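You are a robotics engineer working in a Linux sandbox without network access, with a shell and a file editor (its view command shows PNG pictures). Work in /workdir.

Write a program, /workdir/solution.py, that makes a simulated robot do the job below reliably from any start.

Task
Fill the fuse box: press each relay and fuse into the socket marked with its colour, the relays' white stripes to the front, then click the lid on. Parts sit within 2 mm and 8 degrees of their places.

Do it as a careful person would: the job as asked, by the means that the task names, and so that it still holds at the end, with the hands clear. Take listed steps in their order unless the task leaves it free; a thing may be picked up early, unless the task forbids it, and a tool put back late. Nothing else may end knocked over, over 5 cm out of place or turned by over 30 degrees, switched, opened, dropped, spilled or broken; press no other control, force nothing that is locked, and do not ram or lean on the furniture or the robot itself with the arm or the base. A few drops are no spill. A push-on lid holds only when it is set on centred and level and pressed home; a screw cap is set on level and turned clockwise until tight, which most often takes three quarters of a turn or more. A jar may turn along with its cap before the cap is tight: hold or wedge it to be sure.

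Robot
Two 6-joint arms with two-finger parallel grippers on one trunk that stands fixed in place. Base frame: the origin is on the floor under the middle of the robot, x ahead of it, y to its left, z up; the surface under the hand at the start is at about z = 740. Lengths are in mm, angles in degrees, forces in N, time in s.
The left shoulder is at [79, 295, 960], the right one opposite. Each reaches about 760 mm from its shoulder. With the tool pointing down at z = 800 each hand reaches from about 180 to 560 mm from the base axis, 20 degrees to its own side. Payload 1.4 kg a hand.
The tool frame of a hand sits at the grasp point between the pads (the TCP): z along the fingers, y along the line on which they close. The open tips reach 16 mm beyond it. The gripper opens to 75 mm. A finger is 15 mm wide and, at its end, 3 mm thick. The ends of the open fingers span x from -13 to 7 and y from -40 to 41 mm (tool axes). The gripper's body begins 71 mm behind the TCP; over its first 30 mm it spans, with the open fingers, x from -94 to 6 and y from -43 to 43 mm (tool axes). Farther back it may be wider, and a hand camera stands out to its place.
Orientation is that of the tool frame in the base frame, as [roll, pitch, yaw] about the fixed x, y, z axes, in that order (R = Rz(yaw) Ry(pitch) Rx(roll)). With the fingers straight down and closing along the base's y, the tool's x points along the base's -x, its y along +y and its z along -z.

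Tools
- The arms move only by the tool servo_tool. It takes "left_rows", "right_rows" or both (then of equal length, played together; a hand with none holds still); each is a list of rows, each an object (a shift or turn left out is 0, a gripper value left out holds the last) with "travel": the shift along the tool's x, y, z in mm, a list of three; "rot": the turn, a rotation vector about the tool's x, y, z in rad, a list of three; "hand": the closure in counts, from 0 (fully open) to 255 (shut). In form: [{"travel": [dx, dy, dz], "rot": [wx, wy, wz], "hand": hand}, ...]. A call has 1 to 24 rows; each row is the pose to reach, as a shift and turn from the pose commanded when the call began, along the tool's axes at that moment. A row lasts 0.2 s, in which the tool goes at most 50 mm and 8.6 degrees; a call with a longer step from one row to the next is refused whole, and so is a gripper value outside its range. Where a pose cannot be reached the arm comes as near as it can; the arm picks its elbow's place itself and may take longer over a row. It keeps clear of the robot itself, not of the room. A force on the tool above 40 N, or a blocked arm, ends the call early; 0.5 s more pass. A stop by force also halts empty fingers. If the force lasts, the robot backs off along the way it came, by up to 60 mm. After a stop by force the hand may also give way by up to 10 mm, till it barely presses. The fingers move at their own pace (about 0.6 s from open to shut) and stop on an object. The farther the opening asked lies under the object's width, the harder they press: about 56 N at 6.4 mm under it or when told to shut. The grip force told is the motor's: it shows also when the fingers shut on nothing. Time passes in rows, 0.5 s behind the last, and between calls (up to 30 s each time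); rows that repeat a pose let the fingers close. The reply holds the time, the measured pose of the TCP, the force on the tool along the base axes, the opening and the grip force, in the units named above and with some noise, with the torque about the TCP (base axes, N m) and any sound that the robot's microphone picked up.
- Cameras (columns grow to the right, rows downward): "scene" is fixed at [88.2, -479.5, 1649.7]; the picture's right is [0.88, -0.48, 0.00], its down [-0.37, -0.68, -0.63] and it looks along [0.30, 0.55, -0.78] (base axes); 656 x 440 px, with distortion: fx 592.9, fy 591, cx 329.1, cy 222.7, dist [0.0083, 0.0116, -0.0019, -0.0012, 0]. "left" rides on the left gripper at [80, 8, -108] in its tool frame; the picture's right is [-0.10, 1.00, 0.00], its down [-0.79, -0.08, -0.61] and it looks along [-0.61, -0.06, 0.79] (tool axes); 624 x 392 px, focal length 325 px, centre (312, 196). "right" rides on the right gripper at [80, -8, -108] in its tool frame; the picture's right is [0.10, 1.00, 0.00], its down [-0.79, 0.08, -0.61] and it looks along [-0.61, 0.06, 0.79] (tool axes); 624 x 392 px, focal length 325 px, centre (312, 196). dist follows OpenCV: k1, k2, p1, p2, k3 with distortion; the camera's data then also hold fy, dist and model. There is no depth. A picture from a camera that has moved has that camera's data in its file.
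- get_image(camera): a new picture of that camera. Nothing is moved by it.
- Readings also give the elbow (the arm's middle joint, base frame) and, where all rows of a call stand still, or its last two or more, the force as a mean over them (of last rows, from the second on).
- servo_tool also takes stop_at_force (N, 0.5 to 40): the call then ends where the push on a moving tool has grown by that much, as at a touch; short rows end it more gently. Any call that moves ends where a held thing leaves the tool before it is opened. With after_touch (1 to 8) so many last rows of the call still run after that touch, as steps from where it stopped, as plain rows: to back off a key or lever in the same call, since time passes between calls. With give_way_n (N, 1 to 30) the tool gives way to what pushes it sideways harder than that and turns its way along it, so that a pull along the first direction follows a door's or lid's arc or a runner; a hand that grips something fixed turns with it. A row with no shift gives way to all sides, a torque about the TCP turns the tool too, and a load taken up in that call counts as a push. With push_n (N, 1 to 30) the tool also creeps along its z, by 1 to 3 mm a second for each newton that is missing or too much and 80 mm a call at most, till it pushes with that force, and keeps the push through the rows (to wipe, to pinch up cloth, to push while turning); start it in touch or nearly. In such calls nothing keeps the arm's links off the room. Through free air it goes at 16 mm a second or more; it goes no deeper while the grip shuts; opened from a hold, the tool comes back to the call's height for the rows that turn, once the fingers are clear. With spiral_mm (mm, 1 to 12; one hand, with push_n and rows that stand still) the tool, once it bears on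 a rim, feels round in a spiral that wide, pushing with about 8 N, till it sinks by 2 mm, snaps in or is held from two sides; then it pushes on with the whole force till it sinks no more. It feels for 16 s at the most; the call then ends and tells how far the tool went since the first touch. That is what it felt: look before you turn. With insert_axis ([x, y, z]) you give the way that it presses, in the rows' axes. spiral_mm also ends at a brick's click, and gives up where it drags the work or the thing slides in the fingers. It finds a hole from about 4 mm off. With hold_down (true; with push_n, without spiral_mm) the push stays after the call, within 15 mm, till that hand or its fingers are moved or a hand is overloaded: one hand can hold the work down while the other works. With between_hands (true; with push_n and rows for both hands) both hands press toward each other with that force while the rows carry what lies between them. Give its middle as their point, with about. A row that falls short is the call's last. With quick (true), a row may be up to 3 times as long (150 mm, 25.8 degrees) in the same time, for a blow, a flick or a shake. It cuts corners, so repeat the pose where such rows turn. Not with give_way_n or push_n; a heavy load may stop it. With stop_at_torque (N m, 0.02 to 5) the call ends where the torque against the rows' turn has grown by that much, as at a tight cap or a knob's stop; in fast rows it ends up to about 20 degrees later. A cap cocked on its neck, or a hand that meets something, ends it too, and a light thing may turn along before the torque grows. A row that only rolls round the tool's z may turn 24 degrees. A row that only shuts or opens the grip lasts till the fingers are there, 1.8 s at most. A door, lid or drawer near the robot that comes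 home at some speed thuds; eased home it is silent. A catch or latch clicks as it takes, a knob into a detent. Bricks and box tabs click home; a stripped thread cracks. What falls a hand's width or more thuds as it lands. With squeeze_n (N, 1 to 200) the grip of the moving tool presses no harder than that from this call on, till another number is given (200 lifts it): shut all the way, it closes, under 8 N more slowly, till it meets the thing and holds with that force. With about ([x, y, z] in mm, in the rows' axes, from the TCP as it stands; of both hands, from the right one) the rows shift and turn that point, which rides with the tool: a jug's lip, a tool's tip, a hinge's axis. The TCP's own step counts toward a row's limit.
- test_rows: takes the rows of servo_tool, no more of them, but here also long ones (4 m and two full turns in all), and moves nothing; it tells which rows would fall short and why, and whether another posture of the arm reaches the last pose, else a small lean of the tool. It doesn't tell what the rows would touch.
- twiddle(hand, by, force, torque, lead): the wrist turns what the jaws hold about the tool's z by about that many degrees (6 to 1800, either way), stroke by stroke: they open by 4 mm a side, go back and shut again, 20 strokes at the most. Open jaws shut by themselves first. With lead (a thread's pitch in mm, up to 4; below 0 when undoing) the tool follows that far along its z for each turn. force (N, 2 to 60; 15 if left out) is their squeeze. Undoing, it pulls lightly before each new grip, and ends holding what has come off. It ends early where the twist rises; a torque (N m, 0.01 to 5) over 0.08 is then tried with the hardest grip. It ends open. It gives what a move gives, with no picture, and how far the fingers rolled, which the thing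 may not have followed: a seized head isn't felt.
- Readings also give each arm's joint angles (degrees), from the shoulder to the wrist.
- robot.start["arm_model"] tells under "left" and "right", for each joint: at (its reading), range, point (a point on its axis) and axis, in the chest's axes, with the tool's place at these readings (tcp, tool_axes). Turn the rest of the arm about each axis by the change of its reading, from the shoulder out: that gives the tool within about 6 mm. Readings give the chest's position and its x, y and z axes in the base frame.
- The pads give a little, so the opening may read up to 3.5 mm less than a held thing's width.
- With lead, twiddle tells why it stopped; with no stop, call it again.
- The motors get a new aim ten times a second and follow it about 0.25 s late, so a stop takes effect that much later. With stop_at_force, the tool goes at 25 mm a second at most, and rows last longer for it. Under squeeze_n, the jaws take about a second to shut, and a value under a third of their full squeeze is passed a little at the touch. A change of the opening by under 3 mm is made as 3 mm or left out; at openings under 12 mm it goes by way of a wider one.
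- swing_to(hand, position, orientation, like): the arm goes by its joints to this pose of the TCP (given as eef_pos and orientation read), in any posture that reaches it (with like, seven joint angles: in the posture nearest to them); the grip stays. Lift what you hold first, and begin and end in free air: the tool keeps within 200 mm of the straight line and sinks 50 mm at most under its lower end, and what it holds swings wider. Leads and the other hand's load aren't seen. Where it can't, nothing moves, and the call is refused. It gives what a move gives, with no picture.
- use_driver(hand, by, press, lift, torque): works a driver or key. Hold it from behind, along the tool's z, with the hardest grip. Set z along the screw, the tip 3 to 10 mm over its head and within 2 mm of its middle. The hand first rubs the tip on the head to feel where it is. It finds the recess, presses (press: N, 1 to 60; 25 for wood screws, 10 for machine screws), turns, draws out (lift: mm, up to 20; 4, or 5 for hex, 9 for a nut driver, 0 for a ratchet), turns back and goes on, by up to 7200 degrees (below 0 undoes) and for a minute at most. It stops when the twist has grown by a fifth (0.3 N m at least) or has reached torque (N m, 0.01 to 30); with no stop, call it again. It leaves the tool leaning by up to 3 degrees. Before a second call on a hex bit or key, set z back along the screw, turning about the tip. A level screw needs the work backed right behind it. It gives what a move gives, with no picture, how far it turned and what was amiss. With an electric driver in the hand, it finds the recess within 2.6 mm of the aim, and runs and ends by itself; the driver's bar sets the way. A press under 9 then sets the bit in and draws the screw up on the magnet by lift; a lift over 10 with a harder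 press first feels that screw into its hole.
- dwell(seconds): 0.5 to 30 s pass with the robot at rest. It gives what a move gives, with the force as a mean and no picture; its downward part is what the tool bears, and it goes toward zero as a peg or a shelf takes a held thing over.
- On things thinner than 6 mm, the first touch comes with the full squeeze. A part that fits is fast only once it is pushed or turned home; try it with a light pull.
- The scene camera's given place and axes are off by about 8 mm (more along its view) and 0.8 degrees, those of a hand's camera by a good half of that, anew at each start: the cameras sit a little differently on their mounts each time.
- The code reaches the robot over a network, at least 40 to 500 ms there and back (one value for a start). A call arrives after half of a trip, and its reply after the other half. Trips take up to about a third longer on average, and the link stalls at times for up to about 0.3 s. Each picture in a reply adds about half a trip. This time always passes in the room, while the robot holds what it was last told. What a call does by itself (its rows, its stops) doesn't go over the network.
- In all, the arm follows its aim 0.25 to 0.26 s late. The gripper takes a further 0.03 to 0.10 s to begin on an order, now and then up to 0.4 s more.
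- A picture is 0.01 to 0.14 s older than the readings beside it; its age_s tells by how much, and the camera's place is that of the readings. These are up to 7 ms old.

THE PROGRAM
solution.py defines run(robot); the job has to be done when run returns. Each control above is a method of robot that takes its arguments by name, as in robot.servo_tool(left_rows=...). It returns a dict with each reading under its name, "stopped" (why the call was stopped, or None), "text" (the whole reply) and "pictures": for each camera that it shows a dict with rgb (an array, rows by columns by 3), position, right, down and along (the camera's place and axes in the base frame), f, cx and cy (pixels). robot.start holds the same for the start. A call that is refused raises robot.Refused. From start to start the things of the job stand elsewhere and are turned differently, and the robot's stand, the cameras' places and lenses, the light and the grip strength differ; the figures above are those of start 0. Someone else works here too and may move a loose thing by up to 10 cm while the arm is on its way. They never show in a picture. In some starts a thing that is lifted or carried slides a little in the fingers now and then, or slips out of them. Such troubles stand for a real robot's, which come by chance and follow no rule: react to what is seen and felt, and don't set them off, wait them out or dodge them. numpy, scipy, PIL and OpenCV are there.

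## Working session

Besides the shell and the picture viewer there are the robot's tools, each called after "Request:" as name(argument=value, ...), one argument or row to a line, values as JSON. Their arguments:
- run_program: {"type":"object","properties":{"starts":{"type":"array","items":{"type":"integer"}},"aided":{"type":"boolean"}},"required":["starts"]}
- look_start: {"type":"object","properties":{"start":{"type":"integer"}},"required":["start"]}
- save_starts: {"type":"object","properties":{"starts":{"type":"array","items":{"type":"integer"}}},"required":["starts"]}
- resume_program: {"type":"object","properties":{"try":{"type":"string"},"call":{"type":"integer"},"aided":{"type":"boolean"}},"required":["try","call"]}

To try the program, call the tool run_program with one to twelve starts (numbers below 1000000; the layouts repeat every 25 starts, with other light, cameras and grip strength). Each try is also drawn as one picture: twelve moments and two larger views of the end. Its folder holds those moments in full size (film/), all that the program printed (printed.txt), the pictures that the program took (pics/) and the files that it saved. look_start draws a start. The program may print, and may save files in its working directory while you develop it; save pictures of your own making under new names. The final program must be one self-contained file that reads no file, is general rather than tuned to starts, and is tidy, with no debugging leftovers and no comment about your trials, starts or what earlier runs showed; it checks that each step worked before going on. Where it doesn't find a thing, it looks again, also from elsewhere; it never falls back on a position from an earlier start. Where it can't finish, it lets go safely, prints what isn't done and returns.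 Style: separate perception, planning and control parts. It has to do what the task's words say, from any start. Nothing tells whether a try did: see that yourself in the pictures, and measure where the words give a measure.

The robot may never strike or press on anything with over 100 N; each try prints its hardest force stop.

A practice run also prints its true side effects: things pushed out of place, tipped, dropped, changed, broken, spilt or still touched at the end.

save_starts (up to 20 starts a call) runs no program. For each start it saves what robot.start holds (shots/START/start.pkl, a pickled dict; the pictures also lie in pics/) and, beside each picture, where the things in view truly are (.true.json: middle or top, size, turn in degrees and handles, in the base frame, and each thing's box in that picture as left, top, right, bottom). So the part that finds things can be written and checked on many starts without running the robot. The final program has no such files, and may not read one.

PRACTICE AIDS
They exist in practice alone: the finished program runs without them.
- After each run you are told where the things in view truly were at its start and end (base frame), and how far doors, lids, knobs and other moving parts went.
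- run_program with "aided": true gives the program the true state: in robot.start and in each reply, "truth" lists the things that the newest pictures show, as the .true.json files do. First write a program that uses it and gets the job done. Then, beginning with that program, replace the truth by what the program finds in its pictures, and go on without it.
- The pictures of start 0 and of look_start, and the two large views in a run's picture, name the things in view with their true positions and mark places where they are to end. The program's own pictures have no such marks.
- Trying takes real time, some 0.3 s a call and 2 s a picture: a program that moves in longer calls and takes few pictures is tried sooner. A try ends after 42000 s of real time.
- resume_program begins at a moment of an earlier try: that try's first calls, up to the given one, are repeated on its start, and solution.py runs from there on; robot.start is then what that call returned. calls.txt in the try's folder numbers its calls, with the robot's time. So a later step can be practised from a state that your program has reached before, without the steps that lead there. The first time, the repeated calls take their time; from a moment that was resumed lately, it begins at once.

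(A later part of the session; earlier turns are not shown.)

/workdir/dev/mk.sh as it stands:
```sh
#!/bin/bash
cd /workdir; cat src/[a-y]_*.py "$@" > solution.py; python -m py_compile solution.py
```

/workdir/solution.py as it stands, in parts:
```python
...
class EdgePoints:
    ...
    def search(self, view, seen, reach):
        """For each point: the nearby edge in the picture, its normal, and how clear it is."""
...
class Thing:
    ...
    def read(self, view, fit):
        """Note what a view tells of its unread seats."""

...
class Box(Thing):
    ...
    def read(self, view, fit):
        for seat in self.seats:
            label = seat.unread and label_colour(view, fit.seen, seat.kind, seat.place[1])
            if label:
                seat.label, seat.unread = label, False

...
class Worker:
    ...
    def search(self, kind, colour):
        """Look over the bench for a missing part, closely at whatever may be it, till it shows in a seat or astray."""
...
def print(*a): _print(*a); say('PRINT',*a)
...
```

```bash
cd /workdir && cat src/a_geometry.py | head -40; cat src/g_strays.py src/l_regrasp.py
```

```text
"""Fill a fuse box with relays and fuses, then click its lid on."""
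import copy
from collections import Counter, namedtuple
from functools import cache
from itertools import pairwise, permutations, product

import cv2
import numpy as np
from scipy.ndimage import maximum_filter
from scipy.spatial.transform import Rotation

# ======================================================================================
# Geometry. Lengths are in mm, angles in degrees; a pose is a 4x4 matrix.
# A thing's own frame has x to its rear, y to its left and z up.
# ======================================================================================

X, Y, Z = np.eye(3)
POINTING_DOWN = np.diag([-1.0, 1.0, -1.0])


def pose(place=(0, 0, 0), turn=np.eye(3)):
    matrix = np.eye(4)
    matrix[:3, :3], matrix[:3, 3] = turn, place
    return matrix


def turn_about(vector):
    return Rotation.from_rotvec(vector, degrees=True).as_matrix()


def turn_vector(matrix):
    return Rotation.from_matrix(matrix[:3, :3]).as_rotvec(degrees=True)


def inverse(matrix):
    back = matrix[:3, :3].T
    return pose(-back @ matrix[:3, 3], back)


def apply(matrix, points):
# ======================================================================================
# Perception: parts that have fallen
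# ======================================================================================

UPRIGHT, HEAD_DOWN = np.eye(3), turn_about(X * 180)
ON_SIDE = [turn_about(X * 90) @ turn_about(Z * 90 * quarters) for quarters in range(4)]


def extent(kind):
    """The corners of the box round a part with its pins."""
    return CORNER_SIGNS * (kind.length, kind.width, kind.height + kind.pins) / 2 + Z * (kind.height - kind.pins) / 2


def resting(kind, turn):
    """A turned part's pose over the point of a level surface that lies under its body's middle."""
    centred = pose(turn=turn) @ pose(-Z * kind.height / 2)
    return shifted(centred, Z * -apply(centred, extent(kind))[:, 2].min())


class Stray(Thing):
    """A part that is in no seat. Its own frame is level; local is the part's pose in that frame."""

    def __init__(self, kind, colour, turn, place):
        super().__init__(f"{colour} {kind.name}", place)
        self.kind, self.colour, self.local = kind, colour, resting(kind, turn)

    def body(self):
        return placed(whole_part(self.kind, self.colour), self.local)

    def fit(self, arm, view, **_):
        guess = inverse(arm.camera) @ self.pose(arm)
        fit = align(view, self.body(), guess, (18, 18, 18), (8, 8, 8, 1.5, 1.5, 4), enough=1.1)
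        return fit if fit.support > 0.5 else None


def of_colour(rgb, colour):
    """Which pixels may belong to a part of this colour."""
    return (hue_gap(rgb, colour) < 21) & (purity(rgb) > 0.25) if colour in HUES else purity(rgb) < 0.16


def like_wood(rgb):
    return (hue_gap(rgb, "wood") < 13) & (purity(rgb) > 0.16) & (purity(rgb) < 0.38)


def without_pieces(view, shapes):
    """A copy of a view in which pieces are masked; shapes lists them with the pose in which their shape is seen."""
    view = copy.deepcopy(view)
    for pieces, seen in shapes:
        for piece in pieces:
            corners = apply(seen @ piece.pose, CORNER_SIGNS * (piece.half + 2))
            if corners[:, 2].min() > 20:
                view.cover(corners, margin=1)
    return view


def pins_show(view, pieces, seen):
    """The share of a part's pins, as far as its body doesn't hide them, that looks like metal."""
    line = np.outer(np.linspace(-4, 4, 5), Z)
    points = np.vstack([apply(piece.pose, line) for piece in pieces if piece.colour == "pin"])
    points = points[~pieces[0].hides(inverse(seen)[:3, 3], points, 0.5)]
    return np.mean(purity(view.colours(view.pixels(apply(seen, points))[None])) < 0.2) if len(points) > 2 else 0.75


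def stripe_shows(view, seen):
    """The share of a relay's stripe that is brighter than most of its top."""
    stripe = patch(view, seen, (-9.7, 0, Relay.height), (3, 19, 0))
    top = patch(view, seen, (0, 0, Relay.height), (25, 25, 0))
    if stripe is None or top is None or unit(inverse(seen)[:3, 3] - Z * Relay.height)[2] < 0.15:
        return 0.75
    return np.mean(brightness(stripe) > np.median(brightness(top)) + 12)


def body_shows(view, seen, kind, colour, up=Z):
    """The share of a part's body that has its colour, apart from lettering; up points to its upper face."""
    size, middle = np.array([kind.length, kind.width, kind.height]), Z * kind.height / 2
    body = patch(view, seen, middle, 0.8 * size)
    face = patch(view, seen, middle + up * size / 2, 0.8 * size * (np.abs(up) < 0.5))
    if body is None or (colour not in HUES and (face is None or name_colour(kind, face, 72) != colour)):
        return 0.0
    return np.mean(of_colour(body[brightness(body) <= np.percentile(brightness(body), 65)], colour))


class Scan:
    """What a view shows that no thing explains. rest is the view without the seated parts."""

    def __init__(self, arm, view, things):
        self.arm, self.camera, self.view, self.things = arm, arm.camera, view, things
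        self.fits = [thing.fit(arm, view, span=0) for thing in things]
        self.seen = [fit.seen if fit else inverse(arm.camera) @ thing.pose(arm)
                     for thing, fit in zip(things, self.fits)]
        self.rest = without_pieces(view, zip((thing.parts() for thing in things), self.seen))

    def pixels(self, colour):
        """Which pixels may belong to a loose part. The things are grey or black too, but plain or printed."""
        alike = [thing.labels_like(colour) if colour in HUES else thing.body() for thing in self.things]
        free = without_pieces(self.rest, zip(alike, self.seen)).covered == 0
        smooth = cv2.GaussianBlur(free[..., None] * self.rest.rgb, (0, 0), 0.7)
        mask = (free & of_colour(smooth, colour) & ~like_wood(smooth)).astype(np.uint8)
        for thing, fit in zip(self.things, self.fits):
            if fit and colour not in HUES:
                mask |= thing.odd_pixels(self.rest, fit) & (self.rest.covered == 0) & of_colour(self.rest.rgb, colour)
        mask = cv2.morphologyEx(mask, cv2.MORPH_CLOSE, np.ones((3, 3)))
        return cv2.morphologyEx(mask, cv2.MORPH_OPEN, np.ones((5, 5)))

    def spots(self, kind, colour):
        """The points within reach, on the bench or on a thing's top, that bear a part-sized patch of such pixels."""
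        tops = [(self.camera @ seen, thing.body()[0].half) for thing, seen in zip(self.things, self.seen)]
        _, _, sizes, middles = cv2.connectedComponentsWithStats(self.pixels(colour))
        spots = []
        for size, middle in zip(sizes[1:, cv2.CC_STAT_AREA], middles[1:]):
            ray = self.camera[:3, :3] @ np.r_[(middle - self.rest.centre) / self.rest.focal, 1]
            for top, half in tops + [(pose(Z * BENCH_Z), np.full(3, np.inf))]:
                depth = (top[2, 3] + kind.width / 2 - self.camera[2, 3]) / min(ray[2], -0.05)
                spot = self.camera[:3, 3] + depth * ray - Z * kind.width / 2
                if all(np.abs(apply(inverse(top), spot))[:2] < half[:2]):
                    spots.append((size * (depth / self.rest.focal[0]) ** 2 / (kind.length * kind.height), spot))
                    break
        return [spot for area, spot in spots if 0.2 < area < 4.5 and spot[0] < 700 and abs(spot[1]) < 600]

    def note_seat(self, kind, colour):
        """Whether such a part stands in a seat that was thought free; the seat is then marked as holding it."""
        for thing, fit in zip(self.things, self.fits):
            for seat in thing.seats if fit else ():
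                if seat.kind is kind and not seat.holds:
                    part = seat.fit_part(self.view, fit, colour)
                    if part.support > 0.68 and part.count > 14 and body_shows(self.view, part.seen, kind, colour) > 0.7:
                        seat.holds, seat.rise = colour, max((inverse(fit.seen) @ part.seen)[2, 3], 0)
                        return True
        return False

    def candidates(self, kind, colour, spot):
        """The ways in which a part could lie at a spot: how well each agrees with the view, its turn, its fit."""
        turns = [HEAD_DOWN, *(ON_SIDE if kind is Relay else ON_SIDE[:1])]
        if kind is Relay or spot[2] > BENCH_Z + 10:
            turns.append(UPRIGHT)
        yaws = np.outer(np.arange(0, 360, 10), Z)
        for turn in turns:
            local = resting(kind, turn)
            pieces = placed(whole_part(kind, colour), local)
            for start in likely_poses(self.rest, pieces, inverse(self.camera) @ pose(spot), (24, 24, 0), yaws, count=8):
                fit = Fit(self.rest, pieces, start, (8, 8, 8, 2, 2, 8))
                body = body_shows(self.rest, fit.seen @ local, kind, colour, turn[2])
                if body > 0.65 and fit.count > 30 and fit.support > (0.45 if colour in HUES else 0.75):
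                    pins = pins_show(self.rest, pieces, fit.seen)
                    stripe = stripe_shows(self.rest, fit.seen @ local) if kind is Relay else 0
                    yield fit.count * fit.support ** 2 * body * (1 + pins) * (1 + stripe), turn, fit

    def identify(self, kind, colour, near):
        """The stray part near a point; None where there is no such part."""
        options = [option for spot in self.spots(kind, colour) if np.linalg.norm((spot - near)[:2]) < 60
                   for option in self.candidates(kind, colour, spot)]
        if not options:
            return None
        _, turn, fit = max(options, key=lambda option: option[0])
        place = self.camera @ fit.seen
        stray = Stray(kind, colour, turn, level_pose(place[:3, 3], yaw_of(place)))
        stray.keep(self.arm, stray.latest)
        return stray


# ======================================================================================
# Planning: how a fallen part gets into a socket
# ======================================================================================

def filled(corners):
    """Points all through the hull of some corners."""
    corners = np.array(corners, float)
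    return np.unique(np.linspace(corners[:, None], corners[None], 5).reshape(-1, 3), axis=0)


FINGER_POINTS = filled([*FINGER_OUTLINE, FINGER_PAD[3]])
HAND_POINTS = np.r_[filled(HAND_CORNERS[:8]), filled(np.r_[HAND_CORNERS[8:], WRIST + CORNER_SIGNS * 35])]


class Obstacles:
    """The things on the bench, as blocks."""

    def __init__(self, things):
        self.blocks = [(inverse(thing.latest @ piece.pose), piece.half)
                       for thing in things for piece in thing.pieces() if isinstance(piece, Block)]

    def distance(self, points):
        """How far each point is from the nearest block; below 0 inside one."""
        beyond = np.array([np.abs(apply(back, points)) - half for back, half in self.blocks])
        return (np.linalg.norm(np.maximum(beyond, 0), axis=-1) + np.minimum(beyond.max(-1), 0)).min(0)

    def missed_by(self, tool, gap, floor):
        """Whether the hand keeps off the blocks and the floor, with more to spare the farther from its fingertips."""
        hand = np.vstack([HAND_POINTS] + [on_finger(FINGER_POINTS, sign, gap) for sign in (-1, 1)])
        points, needed = apply(tool, hand), 0.07 * np.linalg.norm(hand - TIPS[:3, 3], axis=1) - 3
        low = points[:, 2] < BENCH_Z + 95
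        return np.all(points[:, 2] - floor > needed) and np.all(self.distance(points[low]) > needed[low])

    def free_spot(self, y):
        """A clear point of the bench's front, near a given y."""
        grid = np.array([(x, y + side, BENCH_Z) for x in range(330, 451, 20) for side in range(-160, 161, 20)])
        merit = np.minimum(self.distance(grid), 90) - 0.25 * np.linalg.norm(grid - (380, y, BENCH_Z), axis=1)
        return grid[merit.argmax()]


def stray_grips(kind):
    """The tool's poses in a part's frame that hold it by two opposite sides, each with the width held."""
    reach = inverse(TIPS) @ pose(Z * min(kind.width / 2 - 4, 6))
    return [(hand_pose(Z * kind.height / 2, yaw, lean) @ reach, kind.length if yaw % 180 else kind.width)
            for yaw in (0, 90, 180, 270) for lean in np.arange(0, 360, 7.5)]


class Regrasp:
    """The best way of a stray part into a free socket, by way of other rests on the bench where need be.

    A hold is an arm with the number of a grip. A way's worth is its least room, less a cost for each move.
    first_move is the arm, the grip, its width and the socket or pose to go to; None where there is no way.
    """
    MOVE_COST = 12.0

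    def __init__(self, arms, seats, obstacles, stray):
        self.arms, self.obstacles, self.kind, self.grips = arms, obstacles, stray.kind, stray_grips(stray.kind)
        self.rooms, self.ends = {}, {}
        here = self.holds(stray.latest @ stray.local, stray.latest[2, 3])
        for seat in seats:
            if seat.kind is self.kind and seat.free:
                self.offer(self.holds(seat.thing.latest @ seat.local(-2)), ROOM if seat.label else LEAST_ROOM, seat)
        if here and self.best(here)[0] < ROOM - self.MOVE_COST:
            rests = [(self.holds(place), place) for place in self.rests()]
            for holds, place in rests * 4:
                self.offer(holds, self.best(holds)[0] - self.MOVE_COST, place)
        self.worth, hold = self.best(here)
        self.first_move = hold and (hold[0], *self.grips[hold[1]], self.ends[hold][1])

    def rests(self):
        """The poses in which the part stays on a free spot; a fuse doesn't stand on its pins."""
        turns = [UPRIGHT, *ON_SIDE] if self.kind is Relay else ON_SIDE[::2]
        spots = [self.obstacles.free_spot(y) for y in (-150, 0, 150)]
        return [level_pose(spot, yaw) @ resting(self.kind, turn)
                for spot, yaw, turn in product(spots, range(0, 360, 30), turns)]

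    def room(self, arm, tool):
        key = arm.side, *np.round(np.r_[tool[:3, 3] / 25, tool[:3, :2].ravel() * 20] + 0.01)
        if key not in self.rooms:
            self.rooms[key] = room_at(arm, [tool])
        return self.rooms[key]

    def holds(self, place, floor=BENCH_Z):
        """The room of each hold in which the part can be taken or left at a pose."""
        holds = {}
        for number, (grip, width) in enumerate(self.grips):
            tool = place @ grip
            if tool[2, 2] < -0.69 and abs(tool[2, 1]) < 0.1:
                rooms = {(arm, number): self.room(arm, tool) for arm in self.arms}
                if max(rooms.values()) > LEAST_ROOM and self.obstacles.missed_by(tool, width + 12, floor):
                    holds.update({hold: room for hold, room in rooms.items() if room > LEAST_ROOM})
        return holds

    def offer(self, holds, worth, end):
        """Note an end for each hold that knows no better one."""
        for hold, room in holds.items():
            if min(room, worth) > self.ends.get(hold, [-np.inf])[0]:
                self.ends[hold] = min(room, worth), end

    def best(self, holds):
        options = [(min(room, self.ends[hold][0]), hold) for hold, room in holds.items() if hold in self.ends]
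        return max(options, key=lambda option: option[0], default=(-np.inf, None))


def bench_targets(near):
    """Points to look at that cover the bench, the nearest to a given one first."""
    grid = [np.array([x, y, BENCH_Z]) for x in (290, 420, 550, 680) for y in (-420, -130, 130, 420)]
    return [np.r_[near[:2], BENCH_Z]] + sorted(grid, key=lambda point: np.linalg.norm(point - near))


def plan_drag(arms, obstacles, stray):
    """An arm, its pose in the stray's frame with the fingertips on the part, and a shift into the open; or None."""
    start = stray.latest[:3, 3]
    shifts = [turn_about(Z * angle) @ X * 70 for angle in range(0, 360, 15)]
    shift = max(shifts, key=lambda shift: min(*obstacles.distance(start + np.outer((0.5, 1), shift)), 45)
                - 0.25 * np.linalg.norm(start + shift - obstacles.free_spot(start[1] / 2)))
    top = start + Z * apply(stray.local, extent(stray.kind))[:, 2].max()
    options = []
    for arm, yaw, lean in product(arms, range(-75, 76, 15), (8, 16, 24, 32, 40)):
        tool = hand_pose(top, yaw, lean) @ inverse(TIPS)
        ends = [tool, shifted(tool, shift)]
        if all(obstacles.missed_by(end, 0, start[2]) for end in ends):
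            options.append((min(room_at(arm, ends), ROOM) - 0.1 * lean, arm, inverse(stray.latest) @ tool))
    room, arm, tool = max(options, key=lambda option: option[0], default=(0, None, None))
    return (arm, tool, shift) if room > 0 else None
```

```bash
cd /workdir && dev/mk.sh && wc solution.py && awk 'length>120' solution.py | head; python -m pyflakes solution.py 2>&1 | head; python - <<'EOF'
import ast,re,collections
s=open('/workdir/solution.py').read(); t=ast.parse(s)
names=set()
for n in ast.walk(t):
    if isinstance(n,(ast.FunctionDef,ast.ClassDef)): names.add(n.name)
    if isinstance(n,ast.Name) and isinstance(n.ctx,ast.Store): names.add(n.id)
    if isinstance(n,ast.Attribute) and isinstance(n.ctx,ast.Store): names.add(n.attr)
    if isinstance(n,ast.alias): names.add((n.asname or n.name).split('.')[0])
print([n for n in names if len(re.findall(r'\b'+n+r'\b',s))<2])
print([l for l in s.split('\n') if re.search(r'open\(|pickle|truth|print\(|start \d|trial|debug',l)])
EOF
```

```text
 2002 11569 94906 solution.py
python3.13: No module named pyflakes
['run', '__str__']
['        print(f"Setback: {setback}.")', '    print("Not done: " + "; ".join(undone) + "." if undone else "All relays and fuses are in and the lid is on.")']
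```

```bash
cd /workdir && rm -rf keep/src034 && cp -r src keep/src034 && cp solution.py keep/solution034.py && md5sum solution.py
```

```text
eba61a1cc6c24be8bc961468a8756f7a  solution.py
```

Request:
run_program(
  starts=[112,113,114,115,116,117,118,119,120,121,122,123],
)

```text
start 112: the program ran to its end; ended at 628 s after 368 calls; force stops 0; side effects: none; picture: runs/034_start112/film.png
truly, at the start (base frame, mm): grey relay middle [384.0, 282.0, 767.0], turned -65.0 degrees; black relay middle [408.0, 229.0, 767.0], turned -65.0 degrees; purple relay middle [424.0, 333.0, 767.0], turned -65.0 degrees; black relay middle [448.0, 280.0, 767.0], turned -65.0 degrees; grey relay middle [359.0, 334.0, 767.0], turned -65.0 degrees; orange fuse middle [399.0, -138.0, 765.0], turned -55.0 degrees; yellow fuse middle [352.0, -172.0, 765.0], turned -55.0 degrees; blue fuse middle [479.0, -251.0, 765.0], turned -55.0 degrees; green fuse middle [405.0, -247.0, 765.0], turned -55.0 degrees; red fuse middle [453.0, -213.0, 765.0], turned -55.0 degrees; yellow fuse middle [379.0, -210.0, 765.0], turned -55.0 degrees; orange fuse middle [426.0, -176.0, 765.0], turned -55.0 degrees; green fuse middle [432.0, -284.0, 765.0], turned -55.0 degrees; fuse box lid middle [611.0, 367.0, 773.0], turned -101.0 degrees; fuse holder middle [416.0, -211.0, 750.0], turned -55.0 degrees; relay holder middle [410.0, 294.0, 750.0], turned -65.0 degrees
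truly, at the end (base frame, mm): grey relay middle [552.0, -80.0, 784.0], turned -90.0 degrees; black relay middle [552.0, -30.0, 784.0], turned -89.0 degrees; purple relay middle [552.0, 20.0, 784.0], turned -91.0 degrees; black relay middle [552.0, 70.0, 784.0], turned -90.0 degrees; grey relay middle [552.0, 120.0, 783.0], turned -90.0 degrees; orange fuse middle [498.0, 127.0, 781.0], turned -90.0 degrees; yellow fuse middle [498.0, 96.0, 781.0], turned -90.0 degrees; blue fuse middle [498.0, 66.0, 781.0], turned -90.0 degrees; green fuse middle [498.0, 35.0, 781.0], turned -90.0 degrees; red fuse middle [498.0, 5.0, 781.0], turned -90.0 degrees; yellow fuse middle [498.0, -26.0, 781.0], turned -90.0 degrees; orange fuse middle [498.0, -56.0, 781.0], turned -90.0 degrees; green fuse middle [498.0, -87.0, 781.0], turned -90.0 degrees; fuse box lid middle [520.0, 20.0, 801.0], turned -90.0 degrees; relay holder middle [410.0, 294.0, 750.0], turned -65.0 degrees; fuse holder middle [415.0, -211.0, 750.0], turned -55.0 degrees
All relays and fuses are in and the lid is on.

start 113: the program ran to its end; ended at 599 s after 344 calls; force stops 0; side effects: none; picture: runs/034_start113/film.png
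truly, at the start (base frame, mm): grey relay middle [444.0, 302.0, 767.0], turned -97.0 degrees; black relay middle [436.0, 244.0, 767.0], turned -97.0 degrees; purple relay middle [505.0, 323.0, 767.0], turned -97.0 degrees; black relay middle [498.0, 266.0, 767.0], turned -97.0 degrees; grey relay middle [451.0, 360.0, 767.0], turned -97.0 degrees; orange fuse middle [396.0, -174.0, 765.0], turned -64.0 degrees; yellow fuse middle [344.0, -199.0, 765.0], turned -64.0 degrees; blue fuse middle [456.0, -299.0, 765.0], turned -64.0 degrees; green fuse middle [384.0, -282.0, 765.0], turned -64.0 degrees; red fuse middle [436.0, -257.0, 765.0], turned -64.0 degrees; yellow fuse middle [364.0, -241.0, 765.0], turned -64.0 degrees; orange fuse middle [416.0, -216.0, 765.0], turned -64.0 degrees; fuse box lid middle [627.0, 311.0, 773.0], turned -96.0 degrees; relay holder middle [473.0, 298.0, 750.0], turned -97.0 degrees; fuse holder middle [400.0, -249.0, 750.0], turned -64.0 degrees; scrap tray middle [405.0, -770.0, 754.0], turned -90.0 degrees
truly, at the end (base frame, mm): grey relay middle [552.0, 120.0, 784.0], turned -90.0 degrees; black relay middle [552.0, -30.0, 784.0], turned -91.0 degrees; purple relay middle [552.0, 20.0, 784.0], turned -90.0 degrees; black relay middle [552.0, 70.0, 783.0], turned -90.0 degrees; grey relay middle [552.0, -80.0, 784.0], turned -89.0 degrees; orange fuse middle [498.0, 127.0, 781.0], turned -90.0 degrees; yellow fuse middle [498.0, -26.0, 781.0], turned -90.0 degrees; blue fuse middle [498.0, 66.0, 781.0], turned -90.0 degrees; green fuse middle [498.0, 35.0, 781.0], turned -90.0 degrees; red fuse middle [498.0, 5.0, 781.0], turned -90.0 degrees; yellow fuse middle [498.0, 96.0, 781.0], turned -90.0 degrees; orange fuse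 middle [498.0, -56.0, 781.0], turned -90.0 degrees; green fuse middle [498.0, -87.0, 781.0], turned -90.0 degrees; fuse box lid middle [520.0, 20.0, 801.0], turned -90.0 degrees; relay holder middle [473.0, 298.0, 750.0], turned -97.0 degrees; fuse holder middle [400.0, -249.0, 750.0], turned -64.0 degrees
All relays and fuses are in and the lid is on.

start 114: the program ran to its end; ended at 676 s after 384 calls; force stops 0; side effects: none; picture: runs/034_start114/film.png
truly, at the start (base frame, mm): grey relay middle [436.0, 167.0, 767.0], turned -70.0 degrees; black relay middle [456.0, 113.0, 767.0], turned -70.0 degrees; purple relay middle [481.0, 214.0, 767.0], turned -70.0 degrees; black relay middle [501.0, 160.0, 767.0], turned -70.0 degrees; grey relay middle [416.0, 222.0, 767.0], turned -70.0 degrees; orange fuse middle [570.0, -321.0, 765.0], turned -112.0 degrees; yellow fuse middle [517.0, -299.0, 765.0], turned -112.0 degrees; blue fuse middle [519.0, -449.0, 765.0], turned -112.0 degrees; green fuse middle [482.0, -385.0, 765.0], turned -112.0 degrees; red fuse middle [536.0, -406.0, 765.0], turned -112.0 degrees; yellow fuse middle [499.0, -342.0, 765.0], turned -112.0 degrees; orange fuse middle [553.0, -364.0, 765.0], turned -112.0 degrees; green fuse middle [465.0, -427.0, 765.0], turned -112.0 degrees; fuse box lid middle [620.0, 220.0, 773.0], turned -90.0 degrees; relay holder middle [463.0, 177.0, 750.0], turned -70.0 degrees; fuse holder middle [518.0, -374.0, 750.0], turned -112.0 degrees
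truly, at the end (base frame, mm): grey relay middle [552.0, -180.0, 783.0], turned -90.0 degrees; black relay middle [552.0, -130.0, 784.0], turned -90.0 degrees; purple relay middle [552.0, -80.0, 784.0], turned -89.0 degrees; black relay middle [552.0, -31.0, 784.0], turned -90.0 degrees; grey relay middle [552.0, 20.0, 784.0], turned -90.0 degrees; orange fuse middle [498.0, 27.0, 781.0], turned -90.0 degrees; yellow fuse middle [498.0, -4.0, 781.0], turned -90.0 degrees; blue fuse middle [498.0, -34.0, 781.0], turned -90.0 degrees; green fuse middle [498.0, -65.0, 781.0], turned -90.0 degrees; red fuse middle [498.0, -95.0, 782.0], turned -90.0 degrees; yellow fuse middle [498.0, -126.0, 781.0], turned -90.0 degrees; orange fuse middle [498.0, -156.0, 781.0], turned -90.0 degrees; green fuse middle [498.0, -187.0, 781.0], turned -90.0 degrees; fuse box lid middle [520.0, -80.0, 801.0], turned -90.0 degrees; fuse holder middle [518.0, -374.0, 750.0], turned -112.0 degrees; relay holder middle [463.0, 178.0, 750.0], turned -70.0 degrees
Setback: the lid slipped out of the fingers.
Setback: the left hand was stopped on its way.
Setback: the left hand was stopped on its way.
Setback: the left hand was stopped on its way.
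All relays and fuses are in and the lid is on.

start 115: the program ran to its end; ended at 1001 s after 410 calls; force stops 0; side effects: none; picture: runs/034_start115/film.png
truly, at the start (base frame, mm): grey relay middle [426.0, 272.0, 767.0], turned -95.0 degrees; black relay middle [420.0, 214.0, 767.0], turned -95.0 degrees; purple relay middle [486.0, 295.0, 767.0], turned -95.0 degrees; black relay middle [481.0, 237.0, 767.0], turned -95.0 degrees; grey relay middle [431.0, 330.0, 767.0], turned -95.0 degrees; orange fuse middle [508.0, -192.0, 765.0], turned -99.0 degrees; yellow fuse middle [450.0, -183.0, 765.0], turned -99.0 degrees; blue fuse middle [486.0, -329.0, 765.0], turned -99.0 degrees; green fuse middle [436.0, -274.0, 765.0], turned -99.0 degrees; red fuse middle [493.0, -283.0, 765.0], turned -99.0 degrees; yellow fuse middle [443.0, -229.0, 765.0], turned -99.0 degrees; orange fuse middle [500.0, -238.0, 765.0], turned -99.0 degrees; fuse box lid middle [610.0, 303.0, 773.0], turned -93.0 degrees; relay holder middle [454.0, 269.0, 750.0], turned -95.0 degrees; fuse holder middle [468.0, -256.0, 750.0], turned -99.0 degrees; scrap tray middle [405.0, -770.0, 754.0], turned -90.0 degrees
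truly, at the end (base frame, mm): grey relay middle [552.0, 120.0, 783.0], turned -90.0 degrees; black relay middle [552.0, -30.0, 784.0], turned -90.0 degrees; purple relay middle [552.0, 20.0, 784.0], turned -90.0 degrees; black relay middle [552.0, 70.0, 784.0], turned -90.0 degrees; grey relay middle [552.0, -80.0, 784.0], turned -90.0 degrees; orange fuse middle [498.0, 127.0, 781.0], turned -90.0 degrees; yellow fuse middle [499.0, 96.0, 781.0], turned -90.0 degrees; blue fuse middle [498.0, 66.0, 781.0], turned -90.0 degrees; green fuse middle [498.0, 35.0, 781.0], turned -90.0 degrees; red fuse middle [498.0, 5.0, 781.0], turned -90.0 degrees; yellow fuse middle [498.0, -26.0, 781.0], turned -90.0 degrees; orange fuse middle [498.0, -56.0, 781.0], turned -90.0 degrees; green fuse middle [498.0, -87.0, 781.0], turned -90.0 degrees; fuse box lid middle [520.0, 20.0, 801.0], turned -90.0 degrees; relay holder middle [454.0, 269.0, 750.0], turned -95.0 degrees; fuse holder middle [468.0, -256.0, 750.0], turned -99.0 degrees
Setback: the lid doesn't click on.
All relays and fuses are in and the lid is on.

start 116: the program ran to its end; ended at 631 s after 342 calls; force stops 0; side effects: none; picture: runs/034_start116/film.png
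truly, at the start (base frame, mm): grey relay middle [388.0, 271.0, 767.0], turned -112.0 degrees; black relay middle [366.0, 217.0, 767.0], turned -112.0 degrees; purple relay middle [452.0, 276.0, 767.0], turned -112.0 degrees; black relay middle [431.0, 222.0, 767.0], turned -112.0 degrees; grey relay middle [410.0, 325.0, 767.0], turned -112.0 degrees; orange fuse middle [602.0, -167.0, 765.0], turned -72.0 degrees; yellow fuse middle [546.0, -185.0, 765.0], turned -72.0 degrees; blue fuse middle [643.0, -299.0, 765.0], turned -72.0 degrees; green fuse middle [574.0, -273.0, 765.0], turned -72.0 degrees; red fuse middle [629.0, -255.0, 765.0], turned -72.0 degrees; yellow fuse middle [560.0, -229.0, 765.0], turned -72.0 degrees; orange fuse middle [615.0, -211.0, 765.0], turned -72.0 degrees; green fuse middle [588.0, -316.0, 765.0], turned -72.0 degrees; fuse box lid middle [617.0, 359.0, 773.0], turned 71.0 degrees; relay holder middle [415.0, 260.0, 750.0], turned -112.0 degrees; scrap tray middle [405.0, -770.0, 754.0], turned -90.0 degrees
truly, at the end (base frame, mm): grey relay middle [552.0, 120.0, 783.0], turned -90.0 degrees; black relay middle [552.0, -30.0, 784.0], turned -91.0 degrees; purple relay middle [552.0, 20.0, 783.0], turned -91.0 degrees; black relay middle [552.0, 70.0, 783.0], turned -90.0 degrees; grey relay middle [552.0, -80.0, 784.0], turned -89.0 degrees; orange fuse middle [498.0, 127.0, 781.0], turned -90.0 degrees; yellow fuse middle [498.0, 96.0, 781.0], turned -90.0 degrees; blue fuse middle [498.0, 66.0, 781.0], turned -90.0 degrees; green fuse middle [498.0, 35.0, 781.0], turned -90.0 degrees; red fuse middle [498.0, 5.0, 781.0], turned -90.0 degrees; yellow fuse middle [498.0, -26.0, 781.0], turned -90.0 degrees; orange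 fuse middle [498.0, -56.0, 781.0], turned -90.0 degrees; green fuse middle [498.0, -87.0, 781.0], turned -90.0 degrees; fuse box lid middle [520.0, 20.0, 801.0], turned 90.0 degrees; relay holder middle [415.0, 261.0, 750.0], turned -112.0 degrees; fuse holder middle [594.0, -241.0, 750.0], turned -73.0 degrees
All relays and fuses are in and the lid is on.

start 117: the program ran to its end; ended at 648 s after 359 calls; force stops 0; side effects: none; picture: runs/034_start117/film.png
truly, at the start (base frame, mm): grey relay middle [381.0, 293.0, 767.0], turned -97.0 degrees; black relay middle [374.0, 235.0, 767.0], turned -97.0 degrees; purple relay middle [442.0, 315.0, 767.0], turned -97.0 degrees; black relay middle [435.0, 257.0, 767.0], turned -97.0 degrees; grey relay middle [388.0, 350.0, 767.0], turned -97.0 degrees; orange fuse middle [572.0, -192.0, 765.0], turned -68.0 degrees; yellow fuse middle [518.0, -213.0, 765.0], turned -68.0 degrees; blue fuse middle [623.0, -320.0, 765.0], turned -68.0 degrees; green fuse middle [552.0, -299.0, 765.0], turned -68.0 degrees; red fuse middle [606.0, -277.0, 765.0], turned -68.0 degrees; yellow fuse middle [535.0, -256.0, 765.0], turned -68.0 degrees; orange fuse middle [589.0, -234.0, 765.0], turned -68.0 degrees; green fuse middle [569.0, -341.0, 765.0], turned -68.0 degrees; fuse box lid middle [596.0, 305.0, 773.0], turned -89.0 degrees; relay holder middle [410.0, 289.0, 750.0], turned -97.0 degrees; scrap tray middle [405.0, -770.0, 754.0], turned -90.0 degrees
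truly, at the end (base frame, mm): grey relay middle [552.0, 120.0, 784.0], turned -91.0 degrees; black relay middle [552.0, -30.0, 784.0], turned -91.0 degrees; purple relay middle [552.0, 20.0, 785.0], turned -91.0 degrees; black relay middle [552.0, 70.0, 783.0], turned -91.0 degrees; grey relay middle [552.0, -80.0, 784.0], turned -90.0 degrees; orange fuse middle [498.0, 127.0, 781.0], turned -90.0 degrees; yellow fuse middle [498.0, -26.0, 781.0], turned -90.0 degrees; blue fuse middle [498.0, 66.0, 781.0], turned -90.0 degrees; green fuse middle [498.0, 35.0, 781.0], turned -90.0 degrees; red fuse middle [498.0, 5.0, 781.0], turned -90.0 degrees; yellow fuse middle [498.0, 96.0, 781.0], turned -90.0 degrees; orange fuse middle [498.0, -56.0, 781.0], turned -90.0 degrees; green fuse middle [498.0, -87.0, 781.0], turned -90.0 degrees; fuse box lid middle [520.0, 20.0, 801.0], turned -90.0 degrees; relay holder middle [410.0, 289.0, 750.0], turned -97.0 degrees; fuse holder middle [571.0, -267.0, 750.0], turned -68.0 degrees
All relays and fuses are in and the lid is on.

start 118: the program ran to its end; ended at 664 s after 346 calls; force stops 0; side effects: none; picture: runs/034_start118/film.png
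truly, at the start (base frame, mm): grey relay middle [383.0, 254.0, 767.0], turned -54.0 degrees; black relay middle [417.0, 207.0, 767.0], turned -54.0 degrees; purple relay middle [413.0, 311.0, 767.0], turned -54.0 degrees; black relay middle [447.0, 265.0, 767.0], turned -54.0 degrees; grey relay middle [349.0, 301.0, 767.0], turned -54.0 degrees; orange fuse middle [548.0, -263.0, 765.0], turned -127.0 degrees; yellow fuse middle [502.0, -228.0, 765.0], turned -127.0 degrees; blue fuse middle [464.0, -373.0, 765.0], turned -127.0 degrees; green fuse middle [446.0, -301.0, 765.0], turned -127.0 degrees; red fuse middle [492.0, -336.0, 765.0], turned -127.0 degrees; yellow fuse middle [474.0, -265.0, 765.0], turned -127.0 degrees; orange fuse middle [520.0, -300.0, 765.0], turned -127.0 degrees; green fuse middle [418.0, -338.0, 765.0], turned -127.0 degrees; fuse box lid middle [605.0, 350.0, 773.0], turned -90.0 degrees; relay holder middle [407.0, 271.0, 750.0], turned -54.0 degrees; fuse holder middle [483.0, -301.0, 750.0], turned -127.0 degrees
truly, at the end (base frame, mm): grey relay middle [552.0, -80.0, 784.0], turned -89.0 degrees; black relay middle [552.0, -30.0, 784.0], turned -90.0 degrees; purple relay middle [552.0, 20.0, 783.0], turned -90.0 degrees; black relay middle [552.0, 70.0, 784.0], turned -90.0 degrees; grey relay middle [552.0, 120.0, 783.0], turned -90.0 degrees; orange fuse middle [498.0, 127.0, 781.0], turned -90.0 degrees; yellow fuse middle [498.0, 96.0, 781.0], turned -90.0 degrees; blue fuse middle [498.0, 66.0, 781.0], turned -90.0 degrees; green fuse middle [498.0, 35.0, 781.0], turned -90.0 degrees; red fuse middle [498.0, 5.0, 781.0], turned -90.0 degrees; yellow fuse middle [498.0, -26.0, 781.0], turned -90.0 degrees; orange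 fuse middle [498.0, -56.0, 781.0], turned -90.0 degrees; green fuse middle [498.0, -87.0, 781.0], turned -90.0 degrees; fuse box lid middle [520.0, 20.0, 801.0], turned -90.0 degrees; relay holder middle [407.0, 271.0, 750.0], turned -54.0 degrees; fuse holder middle [483.0, -299.0, 750.0], turned -128.0 degrees
All relays and fuses are in and the lid is on.

start 119: the program ran to its end; ended at 2020 s after 757 calls; force stops 0; side effects: none; picture: runs/034_start119/film.png
truly, at the start (base frame, mm): grey relay middle [418.0, 339.0, 767.0], turned -94.0 degrees; black relay middle [414.0, 281.0, 767.0], turned -94.0 degrees; purple relay middle [478.0, 364.0, 767.0], turned -94.0 degrees; black relay middle [474.0, 307.0, 767.0], turned -94.0 degrees; grey relay middle [422.0, 397.0, 767.0], turned -94.0 degrees; orange fuse middle [394.0, -66.0, 765.0], turned -73.0 degrees; yellow fuse middle [339.0, -83.0, 765.0], turned -73.0 degrees; blue fuse middle [434.0, -198.0, 765.0], turned -73.0 degrees; green fuse middle [366.0, -171.0, 765.0], turned -73.0 degrees; red fuse middle [421.0, -154.0, 765.0], turned -73.0 degrees; yellow fuse middle [352.0, -127.0, 765.0], turned -73.0 degrees; orange fuse middle [408.0, -110.0, 765.0], turned -73.0 degrees; green fuse middle [379.0, -215.0, 765.0], turned -73.0 degrees; fuse box lid middle [610.0, 395.0, 773.0], turned -80.0 degrees; relay holder middle [447.0, 337.0, 750.0], turned -94.0 degrees; fuse holder middle [387.0, -140.0, 750.0], turned -73.0 degrees
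truly, at the end (base frame, mm): grey relay middle [552.0, 170.0, 783.0], turned -90.0 degrees; black relay middle [552.0, 20.0, 784.0], turned -90.0 degrees; purple relay middle [552.0, 70.0, 784.0], turned -90.0 degrees; black relay middle [327.0, 502.0, 754.0], turned 125.0 degrees; grey relay middle [552.0, -30.0, 784.0], turned -90.0 degrees; orange fuse middle [498.0, -6.0, 781.0], turned -90.0 degrees; yellow fuse middle [498.0, 146.0, 781.0], turned -90.0 degrees; blue fuse middle [498.0, 116.0, 781.0], turned -90.0 degrees; green fuse middle [498.0, -37.0, 781.0], turned 90.0 degrees; red fuse middle [498.0, 55.0, 781.0], turned -90.0 degrees; yellow fuse middle [498.0, 24.0, 781.0], turned -90.0 degrees; orange fuse middle [498.0, 177.0, 781.0], turned -90.0 degrees; green fuse middle [498.0, 85.0, 781.0], turned -90.0 degrees; fuse box lid middle [610.0, 395.0, 773.0], turned -80.0 degrees; relay holder middle [447.0, 337.0, 750.0], turned -94.0 degrees; fuse holder middle [386.0, -141.0, 750.0], turned -73.0 degrees
Setback: the black relay slipped out of the fingers.
Setback: the black relay has moved.
Setback: the black relay wasn't found.
Setback: the green fuse slipped out of the fingers.
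Setback: the green fuse doesn't go into fuse place 4 of the fuse box.
Setback: the black relay wasn't found.
Setback: the black relay wasn't found.
Not done: relay place 2 of the fuse box isn't filled; the lid isn't on.

start 120: the program ran to its end; ended at 1175 s after 542 calls; force stops 6, the hardest at 78 N; side effects: none; picture: runs/034_start120/film.png
truly, at the start (base frame, mm): grey relay middle [423.0, 257.0, 767.0], turned -62.0 degrees; black relay middle [450.0, 205.0, 767.0], turned -62.0 degrees; purple relay middle [461.0, 309.0, 767.0], turned -62.0 degrees; black relay middle [487.0, 258.0, 767.0], turned -62.0 degrees; grey relay middle [396.0, 308.0, 767.0], turned -62.0 degrees; orange fuse middle [607.0, -234.0, 765.0], turned -92.0 degrees; blue fuse middle [603.0, -372.0, 765.0], turned -92.0 degrees; green fuse middle [546.0, -325.0, 765.0], turned -92.0 degrees; red fuse middle [604.0, -326.0, 765.0], turned -92.0 degrees; orange fuse middle [606.0, -280.0, 765.0], turned -92.0 degrees; green fuse middle [545.0, -370.0, 765.0], turned -92.0 degrees; fuse box lid middle [627.0, 308.0, 773.0], turned -91.0 degrees; relay holder middle [448.0, 270.0, 750.0], turned -62.0 degrees; scrap tray middle [405.0, -770.0, 754.0], turned -90.0 degrees; fuse holder middle [576.0, -302.0, 750.0], turned -92.0 degrees
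truly, at the end (base frame, mm): grey relay middle [552.0, 120.0, 784.0], turned -90.0 degrees; black relay middle [552.0, -30.0, 784.0], turned -89.0 degrees; purple relay middle [552.0, 20.0, 783.0], turned -90.0 degrees; black relay middle [552.0, 70.0, 783.0], turned -90.0 degrees; grey relay middle [552.0, -80.0, 784.0], turned -90.0 degrees; orange fuse middle [498.0, 127.0, 781.0], turned -90.0 degrees; blue fuse middle [498.0, 66.0, 781.0], turned -90.0 degrees; green fuse middle [498.0, 35.0, 782.0], turned -90.0 degrees; red fuse middle [498.0, 5.0, 781.0], turned -90.0 degrees; yellow fuse middle [498.0, 96.0, 782.0], turned -90.0 degrees; green fuse middle [498.0, -87.0, 781.0], turned -90.0 degrees; fuse box lid middle [627.0, 308.0, 773.0], turned -91.0 degrees; relay holder middle [448.0, 270.0, 750.0], turned -62.0 degrees; fuse holder middle [602.0, -300.0, 750.0], turned -90.0 degrees; scrap tray middle [405.0, -770.0, 754.0], turned -90.0 degrees
Setback: the fingers missed the yellow fuse.
Setback: the fingers missed the yellow fuse.
Setback: the fingers missed the yellow fuse.
Setback: the fingers missed the yellow fuse.
Setback: the fingers missed the yellow fuse.
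Setback: the fingers missed the yellow fuse.
Setback: the yellow fuse isn't where it was.
Setback: the yellow fuse doesn't go into fuse place 2 of the fuse holder.
Setback: the yellow fuse wasn't found.
Not done: fuse place 6 of the fuse box isn't filled; the lid isn't on.

start 121: the program ran to its end; ended at 726 s after 365 calls; force stops 0; side effects: none; picture: runs/034_start121/film.png
truly, at the start (base frame, mm): grey relay middle [412.0, 208.0, 767.0], turned -73.0 degrees; black relay middle [429.0, 153.0, 767.0], turned -73.0 degrees; purple relay middle [458.0, 253.0, 767.0], turned -73.0 degrees; grey relay middle [394.0, 264.0, 767.0], turned -73.0 degrees; orange fuse middle [391.0, -237.0, 765.0], turned -55.0 degrees; yellow fuse middle [343.0, -270.0, 765.0], turned -55.0 degrees; blue fuse middle [470.0, -350.0, 765.0], turned -55.0 degrees; green fuse middle [396.0, -345.0, 765.0], turned -55.0 degrees; red fuse middle [444.0, -312.0, 765.0], turned -55.0 degrees; yellow fuse middle [370.0, -308.0, 765.0], turned -55.0 degrees; orange fuse middle [417.0, -274.0, 765.0], turned -55.0 degrees; green fuse middle [422.0, -383.0, 765.0], turned -55.0 degrees; fuse box lid middle [620.0, 287.0, 773.0], turned -91.0 degrees; fuse holder middle [407.0, -310.0, 750.0], turned -55.0 degrees; relay holder middle [439.0, 217.0, 750.0], turned -73.0 degrees
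truly, at the end (base frame, mm): grey relay middle [552.0, 70.0, 783.0], turned -90.0 degrees; black relay middle [552.0, -80.0, 784.0], turned -90.0 degrees; purple relay middle [553.0, -30.0, 784.0], turned -90.0 degrees; black relay middle [552.0, 20.0, 784.0], turned -90.0 degrees; grey relay middle [552.0, -130.0, 784.0], turned -90.0 degrees; orange fuse middle [498.0, -106.0, 781.0], turned -90.0 degrees; yellow fuse middle [498.0, 46.0, 781.0], turned -90.0 degrees; blue fuse middle [498.0, 16.0, 781.0], turned -90.0 degrees; green fuse middle [498.0, -15.0, 781.0], turned -90.0 degrees; red fuse middle [498.0, -45.0, 781.0], turned -90.0 degrees; yellow fuse middle [498.0, -76.0, 781.0], turned -90.0 degrees; orange fuse middle [498.0, 77.0, 781.0], turned -90.0 degrees; green fuse middle [498.0, -137.0, 781.0], turned -90.0 degrees; fuse box lid middle [520.0, -30.0, 801.0], turned -90.0 degrees; fuse holder middle [407.0, -310.0, 750.0], turned -55.0 degrees; relay holder middle [439.0, 217.0, 750.0], turned -73.0 degrees
All relays and fuses are in and the lid is on.

start 122: the program ran to its end; ended at 638 s after 317 calls; force stops 0; side effects: none; picture: runs/034_start122/film.png
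truly, at the start (base frame, mm): grey relay middle [386.0, 175.0, 767.0], turned -66.0 degrees; black relay middle [409.0, 122.0, 767.0], turned -66.0 degrees; purple relay middle [427.0, 225.0, 767.0], turned -66.0 degrees; black relay middle [450.0, 172.0, 767.0], turned -66.0 degrees; grey relay middle [362.0, 228.0, 767.0], turned -66.0 degrees; orange fuse middle [525.0, -305.0, 765.0], turned -116.0 degrees; yellow fuse middle [473.0, -280.0, 765.0], turned -116.0 degrees; blue fuse middle [465.0, -429.0, 765.0], turned -116.0 degrees; green fuse middle [433.0, -362.0, 765.0], turned -116.0 degrees; red fuse middle [485.0, -388.0, 765.0], turned -116.0 degrees; yellow fuse middle [453.0, -321.0, 765.0], turned -116.0 degrees; orange fuse middle [505.0, -347.0, 765.0], turned -116.0 degrees; green fuse middle [413.0, -404.0, 765.0], turned -116.0 degrees; fuse box lid middle [583.0, 283.0, 773.0], turned -86.0 degrees; fuse holder middle [469.0, -355.0, 750.0], turned -116.0 degrees; relay holder middle [412.0, 186.0, 750.0], turned -66.0 degrees
truly, at the end (base frame, mm): grey relay middle [552.0, 70.0, 784.0], turned -91.0 degrees; black relay middle [552.0, -80.0, 784.0], turned -91.0 degrees; purple relay middle [552.0, -30.0, 784.0], turned -91.0 degrees; black relay middle [552.0, 20.0, 784.0], turned -90.0 degrees; grey relay middle [552.0, -130.0, 784.0], turned -91.0 degrees; orange fuse middle [498.0, 77.0, 781.0], turned -90.0 degrees; yellow fuse middle [498.0, 46.0, 781.0], turned -90.0 degrees; blue fuse middle [498.0, 16.0, 781.0], turned -90.0 degrees; green fuse middle [498.0, -15.0, 781.0], turned -90.0 degrees; red fuse middle [498.0, -45.0, 781.0], turned -90.0 degrees; yellow fuse middle [498.0, -76.0, 781.0], turned -90.0 degrees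; orange fuse middle [498.0, -106.0, 781.0], turned -90.0 degrees; green fuse middle [498.0, -137.0, 781.0], turned -90.0 degrees; fuse box lid middle [520.0, -30.0, 801.0], turned -90.0 degrees; fuse holder middle [469.0, -354.0, 750.0], turned -116.0 degrees; relay holder middle [412.0, 186.0, 750.0], turned -66.0 degrees
All relays and fuses are in and the lid is on.

start 123: the program ran to its end; ended at 699 s after 340 calls; force stops 0; side effects: none; picture: runs/034_start123/film.png
truly, at the start (base frame, mm): grey relay middle [429.0, 169.0, 767.0], turned -103.0 degrees; black relay middle [417.0, 112.0, 767.0], turned -103.0 degrees; purple relay middle [492.0, 184.0, 767.0], turned -103.0 degrees; black relay middle [480.0, 128.0, 767.0], turned -103.0 degrees; grey relay middle [442.0, 225.0, 767.0], turned -103.0 degrees; orange fuse middle [371.0, -183.0, 765.0], turned -53.0 degrees; yellow fuse middle [325.0, -218.0, 765.0], turned -53.0 degrees; blue fuse middle [454.0, -293.0, 765.0], turned -53.0 degrees; green fuse middle [380.0, -291.0, 765.0], turned -53.0 degrees; red fuse middle [427.0, -256.0, 765.0], turned -53.0 degrees; yellow fuse middle [353.0, -254.0, 765.0], turned -53.0 degrees; orange fuse middle [399.0, -220.0, 765.0], turned -53.0 degrees; green fuse middle [408.0, -328.0, 765.0], turned -53.0 degrees; fuse box lid middle [620.0, 248.0, 773.0], turned -87.0 degrees; fuse holder middle [390.0, -255.0, 750.0], turned -53.0 degrees; relay holder middle [458.0, 162.0, 750.0], turned -103.0 degrees
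truly, at the end (base frame, mm): grey relay middle [552.0, -180.0, 784.0], turned -90.0 degrees; black relay middle [552.0, -130.0, 784.0], turned -90.0 degrees; purple relay middle [552.0, -80.0, 784.0], turned -90.0 degrees; black relay middle [552.0, -30.0, 783.0], turned -91.0 degrees; grey relay middle [552.0, 20.0, 783.0], turned -91.0 degrees; yellow fuse middle [498.0, -126.0, 781.0], turned -90.0 degrees; green fuse middle [498.0, -65.0, 781.0], turned -90.0 degrees; red fuse middle [498.0, -95.0, 781.0], turned -90.0 degrees; orange fuse middle [498.0, -156.0, 781.0], turned -90.0 degrees; green fuse middle [498.0, -187.0, 781.0], turned -90.0 degrees; fuse box lid middle [620.0, 248.0, 773.0], turned -87.0 degrees; fuse holder middle [390.0, -256.0, 750.0], turned -53.0 degrees; relay holder middle [458.0, 162.0, 750.0], turned -103.0 degrees
Setback: the lid is out of reach.
Setback: the lid is out of reach.
Setback: the lid is out of reach.
Setback: the lid is out of reach.
Setback: the lid is out of reach.
Setback: the lid is out of reach.
Setback: the lid is out of reach.
Setback: the lid is out of reach.
Setback: the lid is out of reach.
Setback: the lid is out of reach.
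Setback: the lid is out of reach.
Setback: the lid is out of reach.
Not done: the lid isn't on.
```

```bash
cd /workdir && cp keep/solution034.py /tmp/ && cat dev/pics.py; ls runs/034_start120; ls runs/034_start120/pics | head -8; ls runs/034_start120/pics | wc -l; head -c 1200 runs/034_start120/calls.txt; echo; grep -n -i "force\|stop" runs/034_start120/calls.txt | cut -c1-220 | head -20
```

```text
"""montage of a clean run's pictures: pics.py RUN COLS name,name"""
import sys,cv2,numpy as np,glob
run,cols=sys.argv[1],int(sys.argv[2]); ims=[]
for n in sys.argv[3].split(','):
    im=cv2.imread(glob.glob(f'/workdir/runs/{run}/pics/{int(n):03d}_*.png')[0]); cv2.putText(im,n,(4,16),0,.55,(0,255,255),2); ims.append(im)
while len(ims)%cols: ims.append(0*ims[0])
cv2.imwrite('/workdir/view/a.png',np.vstack([np.hstack(ims[i:i+cols]) for i in range(0,len(ims),cols)]))
calls.txt
film
film.png
pics
printed.txt
solution.py
000_left.json
000_left.png
000_right.json
000_right.png
000_scene.json
000_scene.png
002_left.json
002_left.png
370
1 4.3 s servo_tool
2 4.4 s get_image
3 9.8 s servo_tool
4 14.2 s servo_tool
5 14.3 s get_image
6 19.9 s servo_tool
7 22.1 s servo_tool
8 22.2 s get_image
9 26.3 s servo_tool
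10 26.4 s get_image
11 30.2 s servo_tool
12 30.3 s get_image
13 33.9 s servo_tool
14 34.0 s get_image
15 36.6 s servo_tool
16 36.7 s get_image
17 39.5 s servo_tool
18 39.6 s get_image
19 62.2 s servo_tool
20 62.3 s get_image
21 63.9 s servo_tool
22 64.0 s get_image
23 66.1 s servo_tool
24 67.0 s servo_tool
25 69.0 s servo_tool
26 75.4 s servo_tool
27 75.5 s get_image
28 78.2 s servo_tool
29 78.2 s get_image
30 101.0 s servo_tool
31 101.7 s servo_tool
32 101.8 s get_image
33 103.4 s servo_tool
34 103.5 s get_image
35 105.7 s servo_tool
36 106.7 s servo_tool
37 108.7 s servo_tool
38 114.8 s servo_tool
39 114.9 s get_image
40 117.5 s servo_tool
41 117.6 s get_image
42 137.6 s servo_tool
43 138.4 s servo_tool
44 138.5 s get_image
45 140.1 s servo_tool
46 140.2 s get_image
47 142.3 s servo_tool
48 143.3 s servo_tool
49 145.3 s servo_tool
50 151.6 s servo_tool
51 151.7 s get_image
52 154.4 s servo_tool
53 154.4 s get_image
54 176.8 s servo_tool
55 177.5 s servo_tool
56 177.6 s get_image
57 179.3 s servo_tool
58 179.3
```

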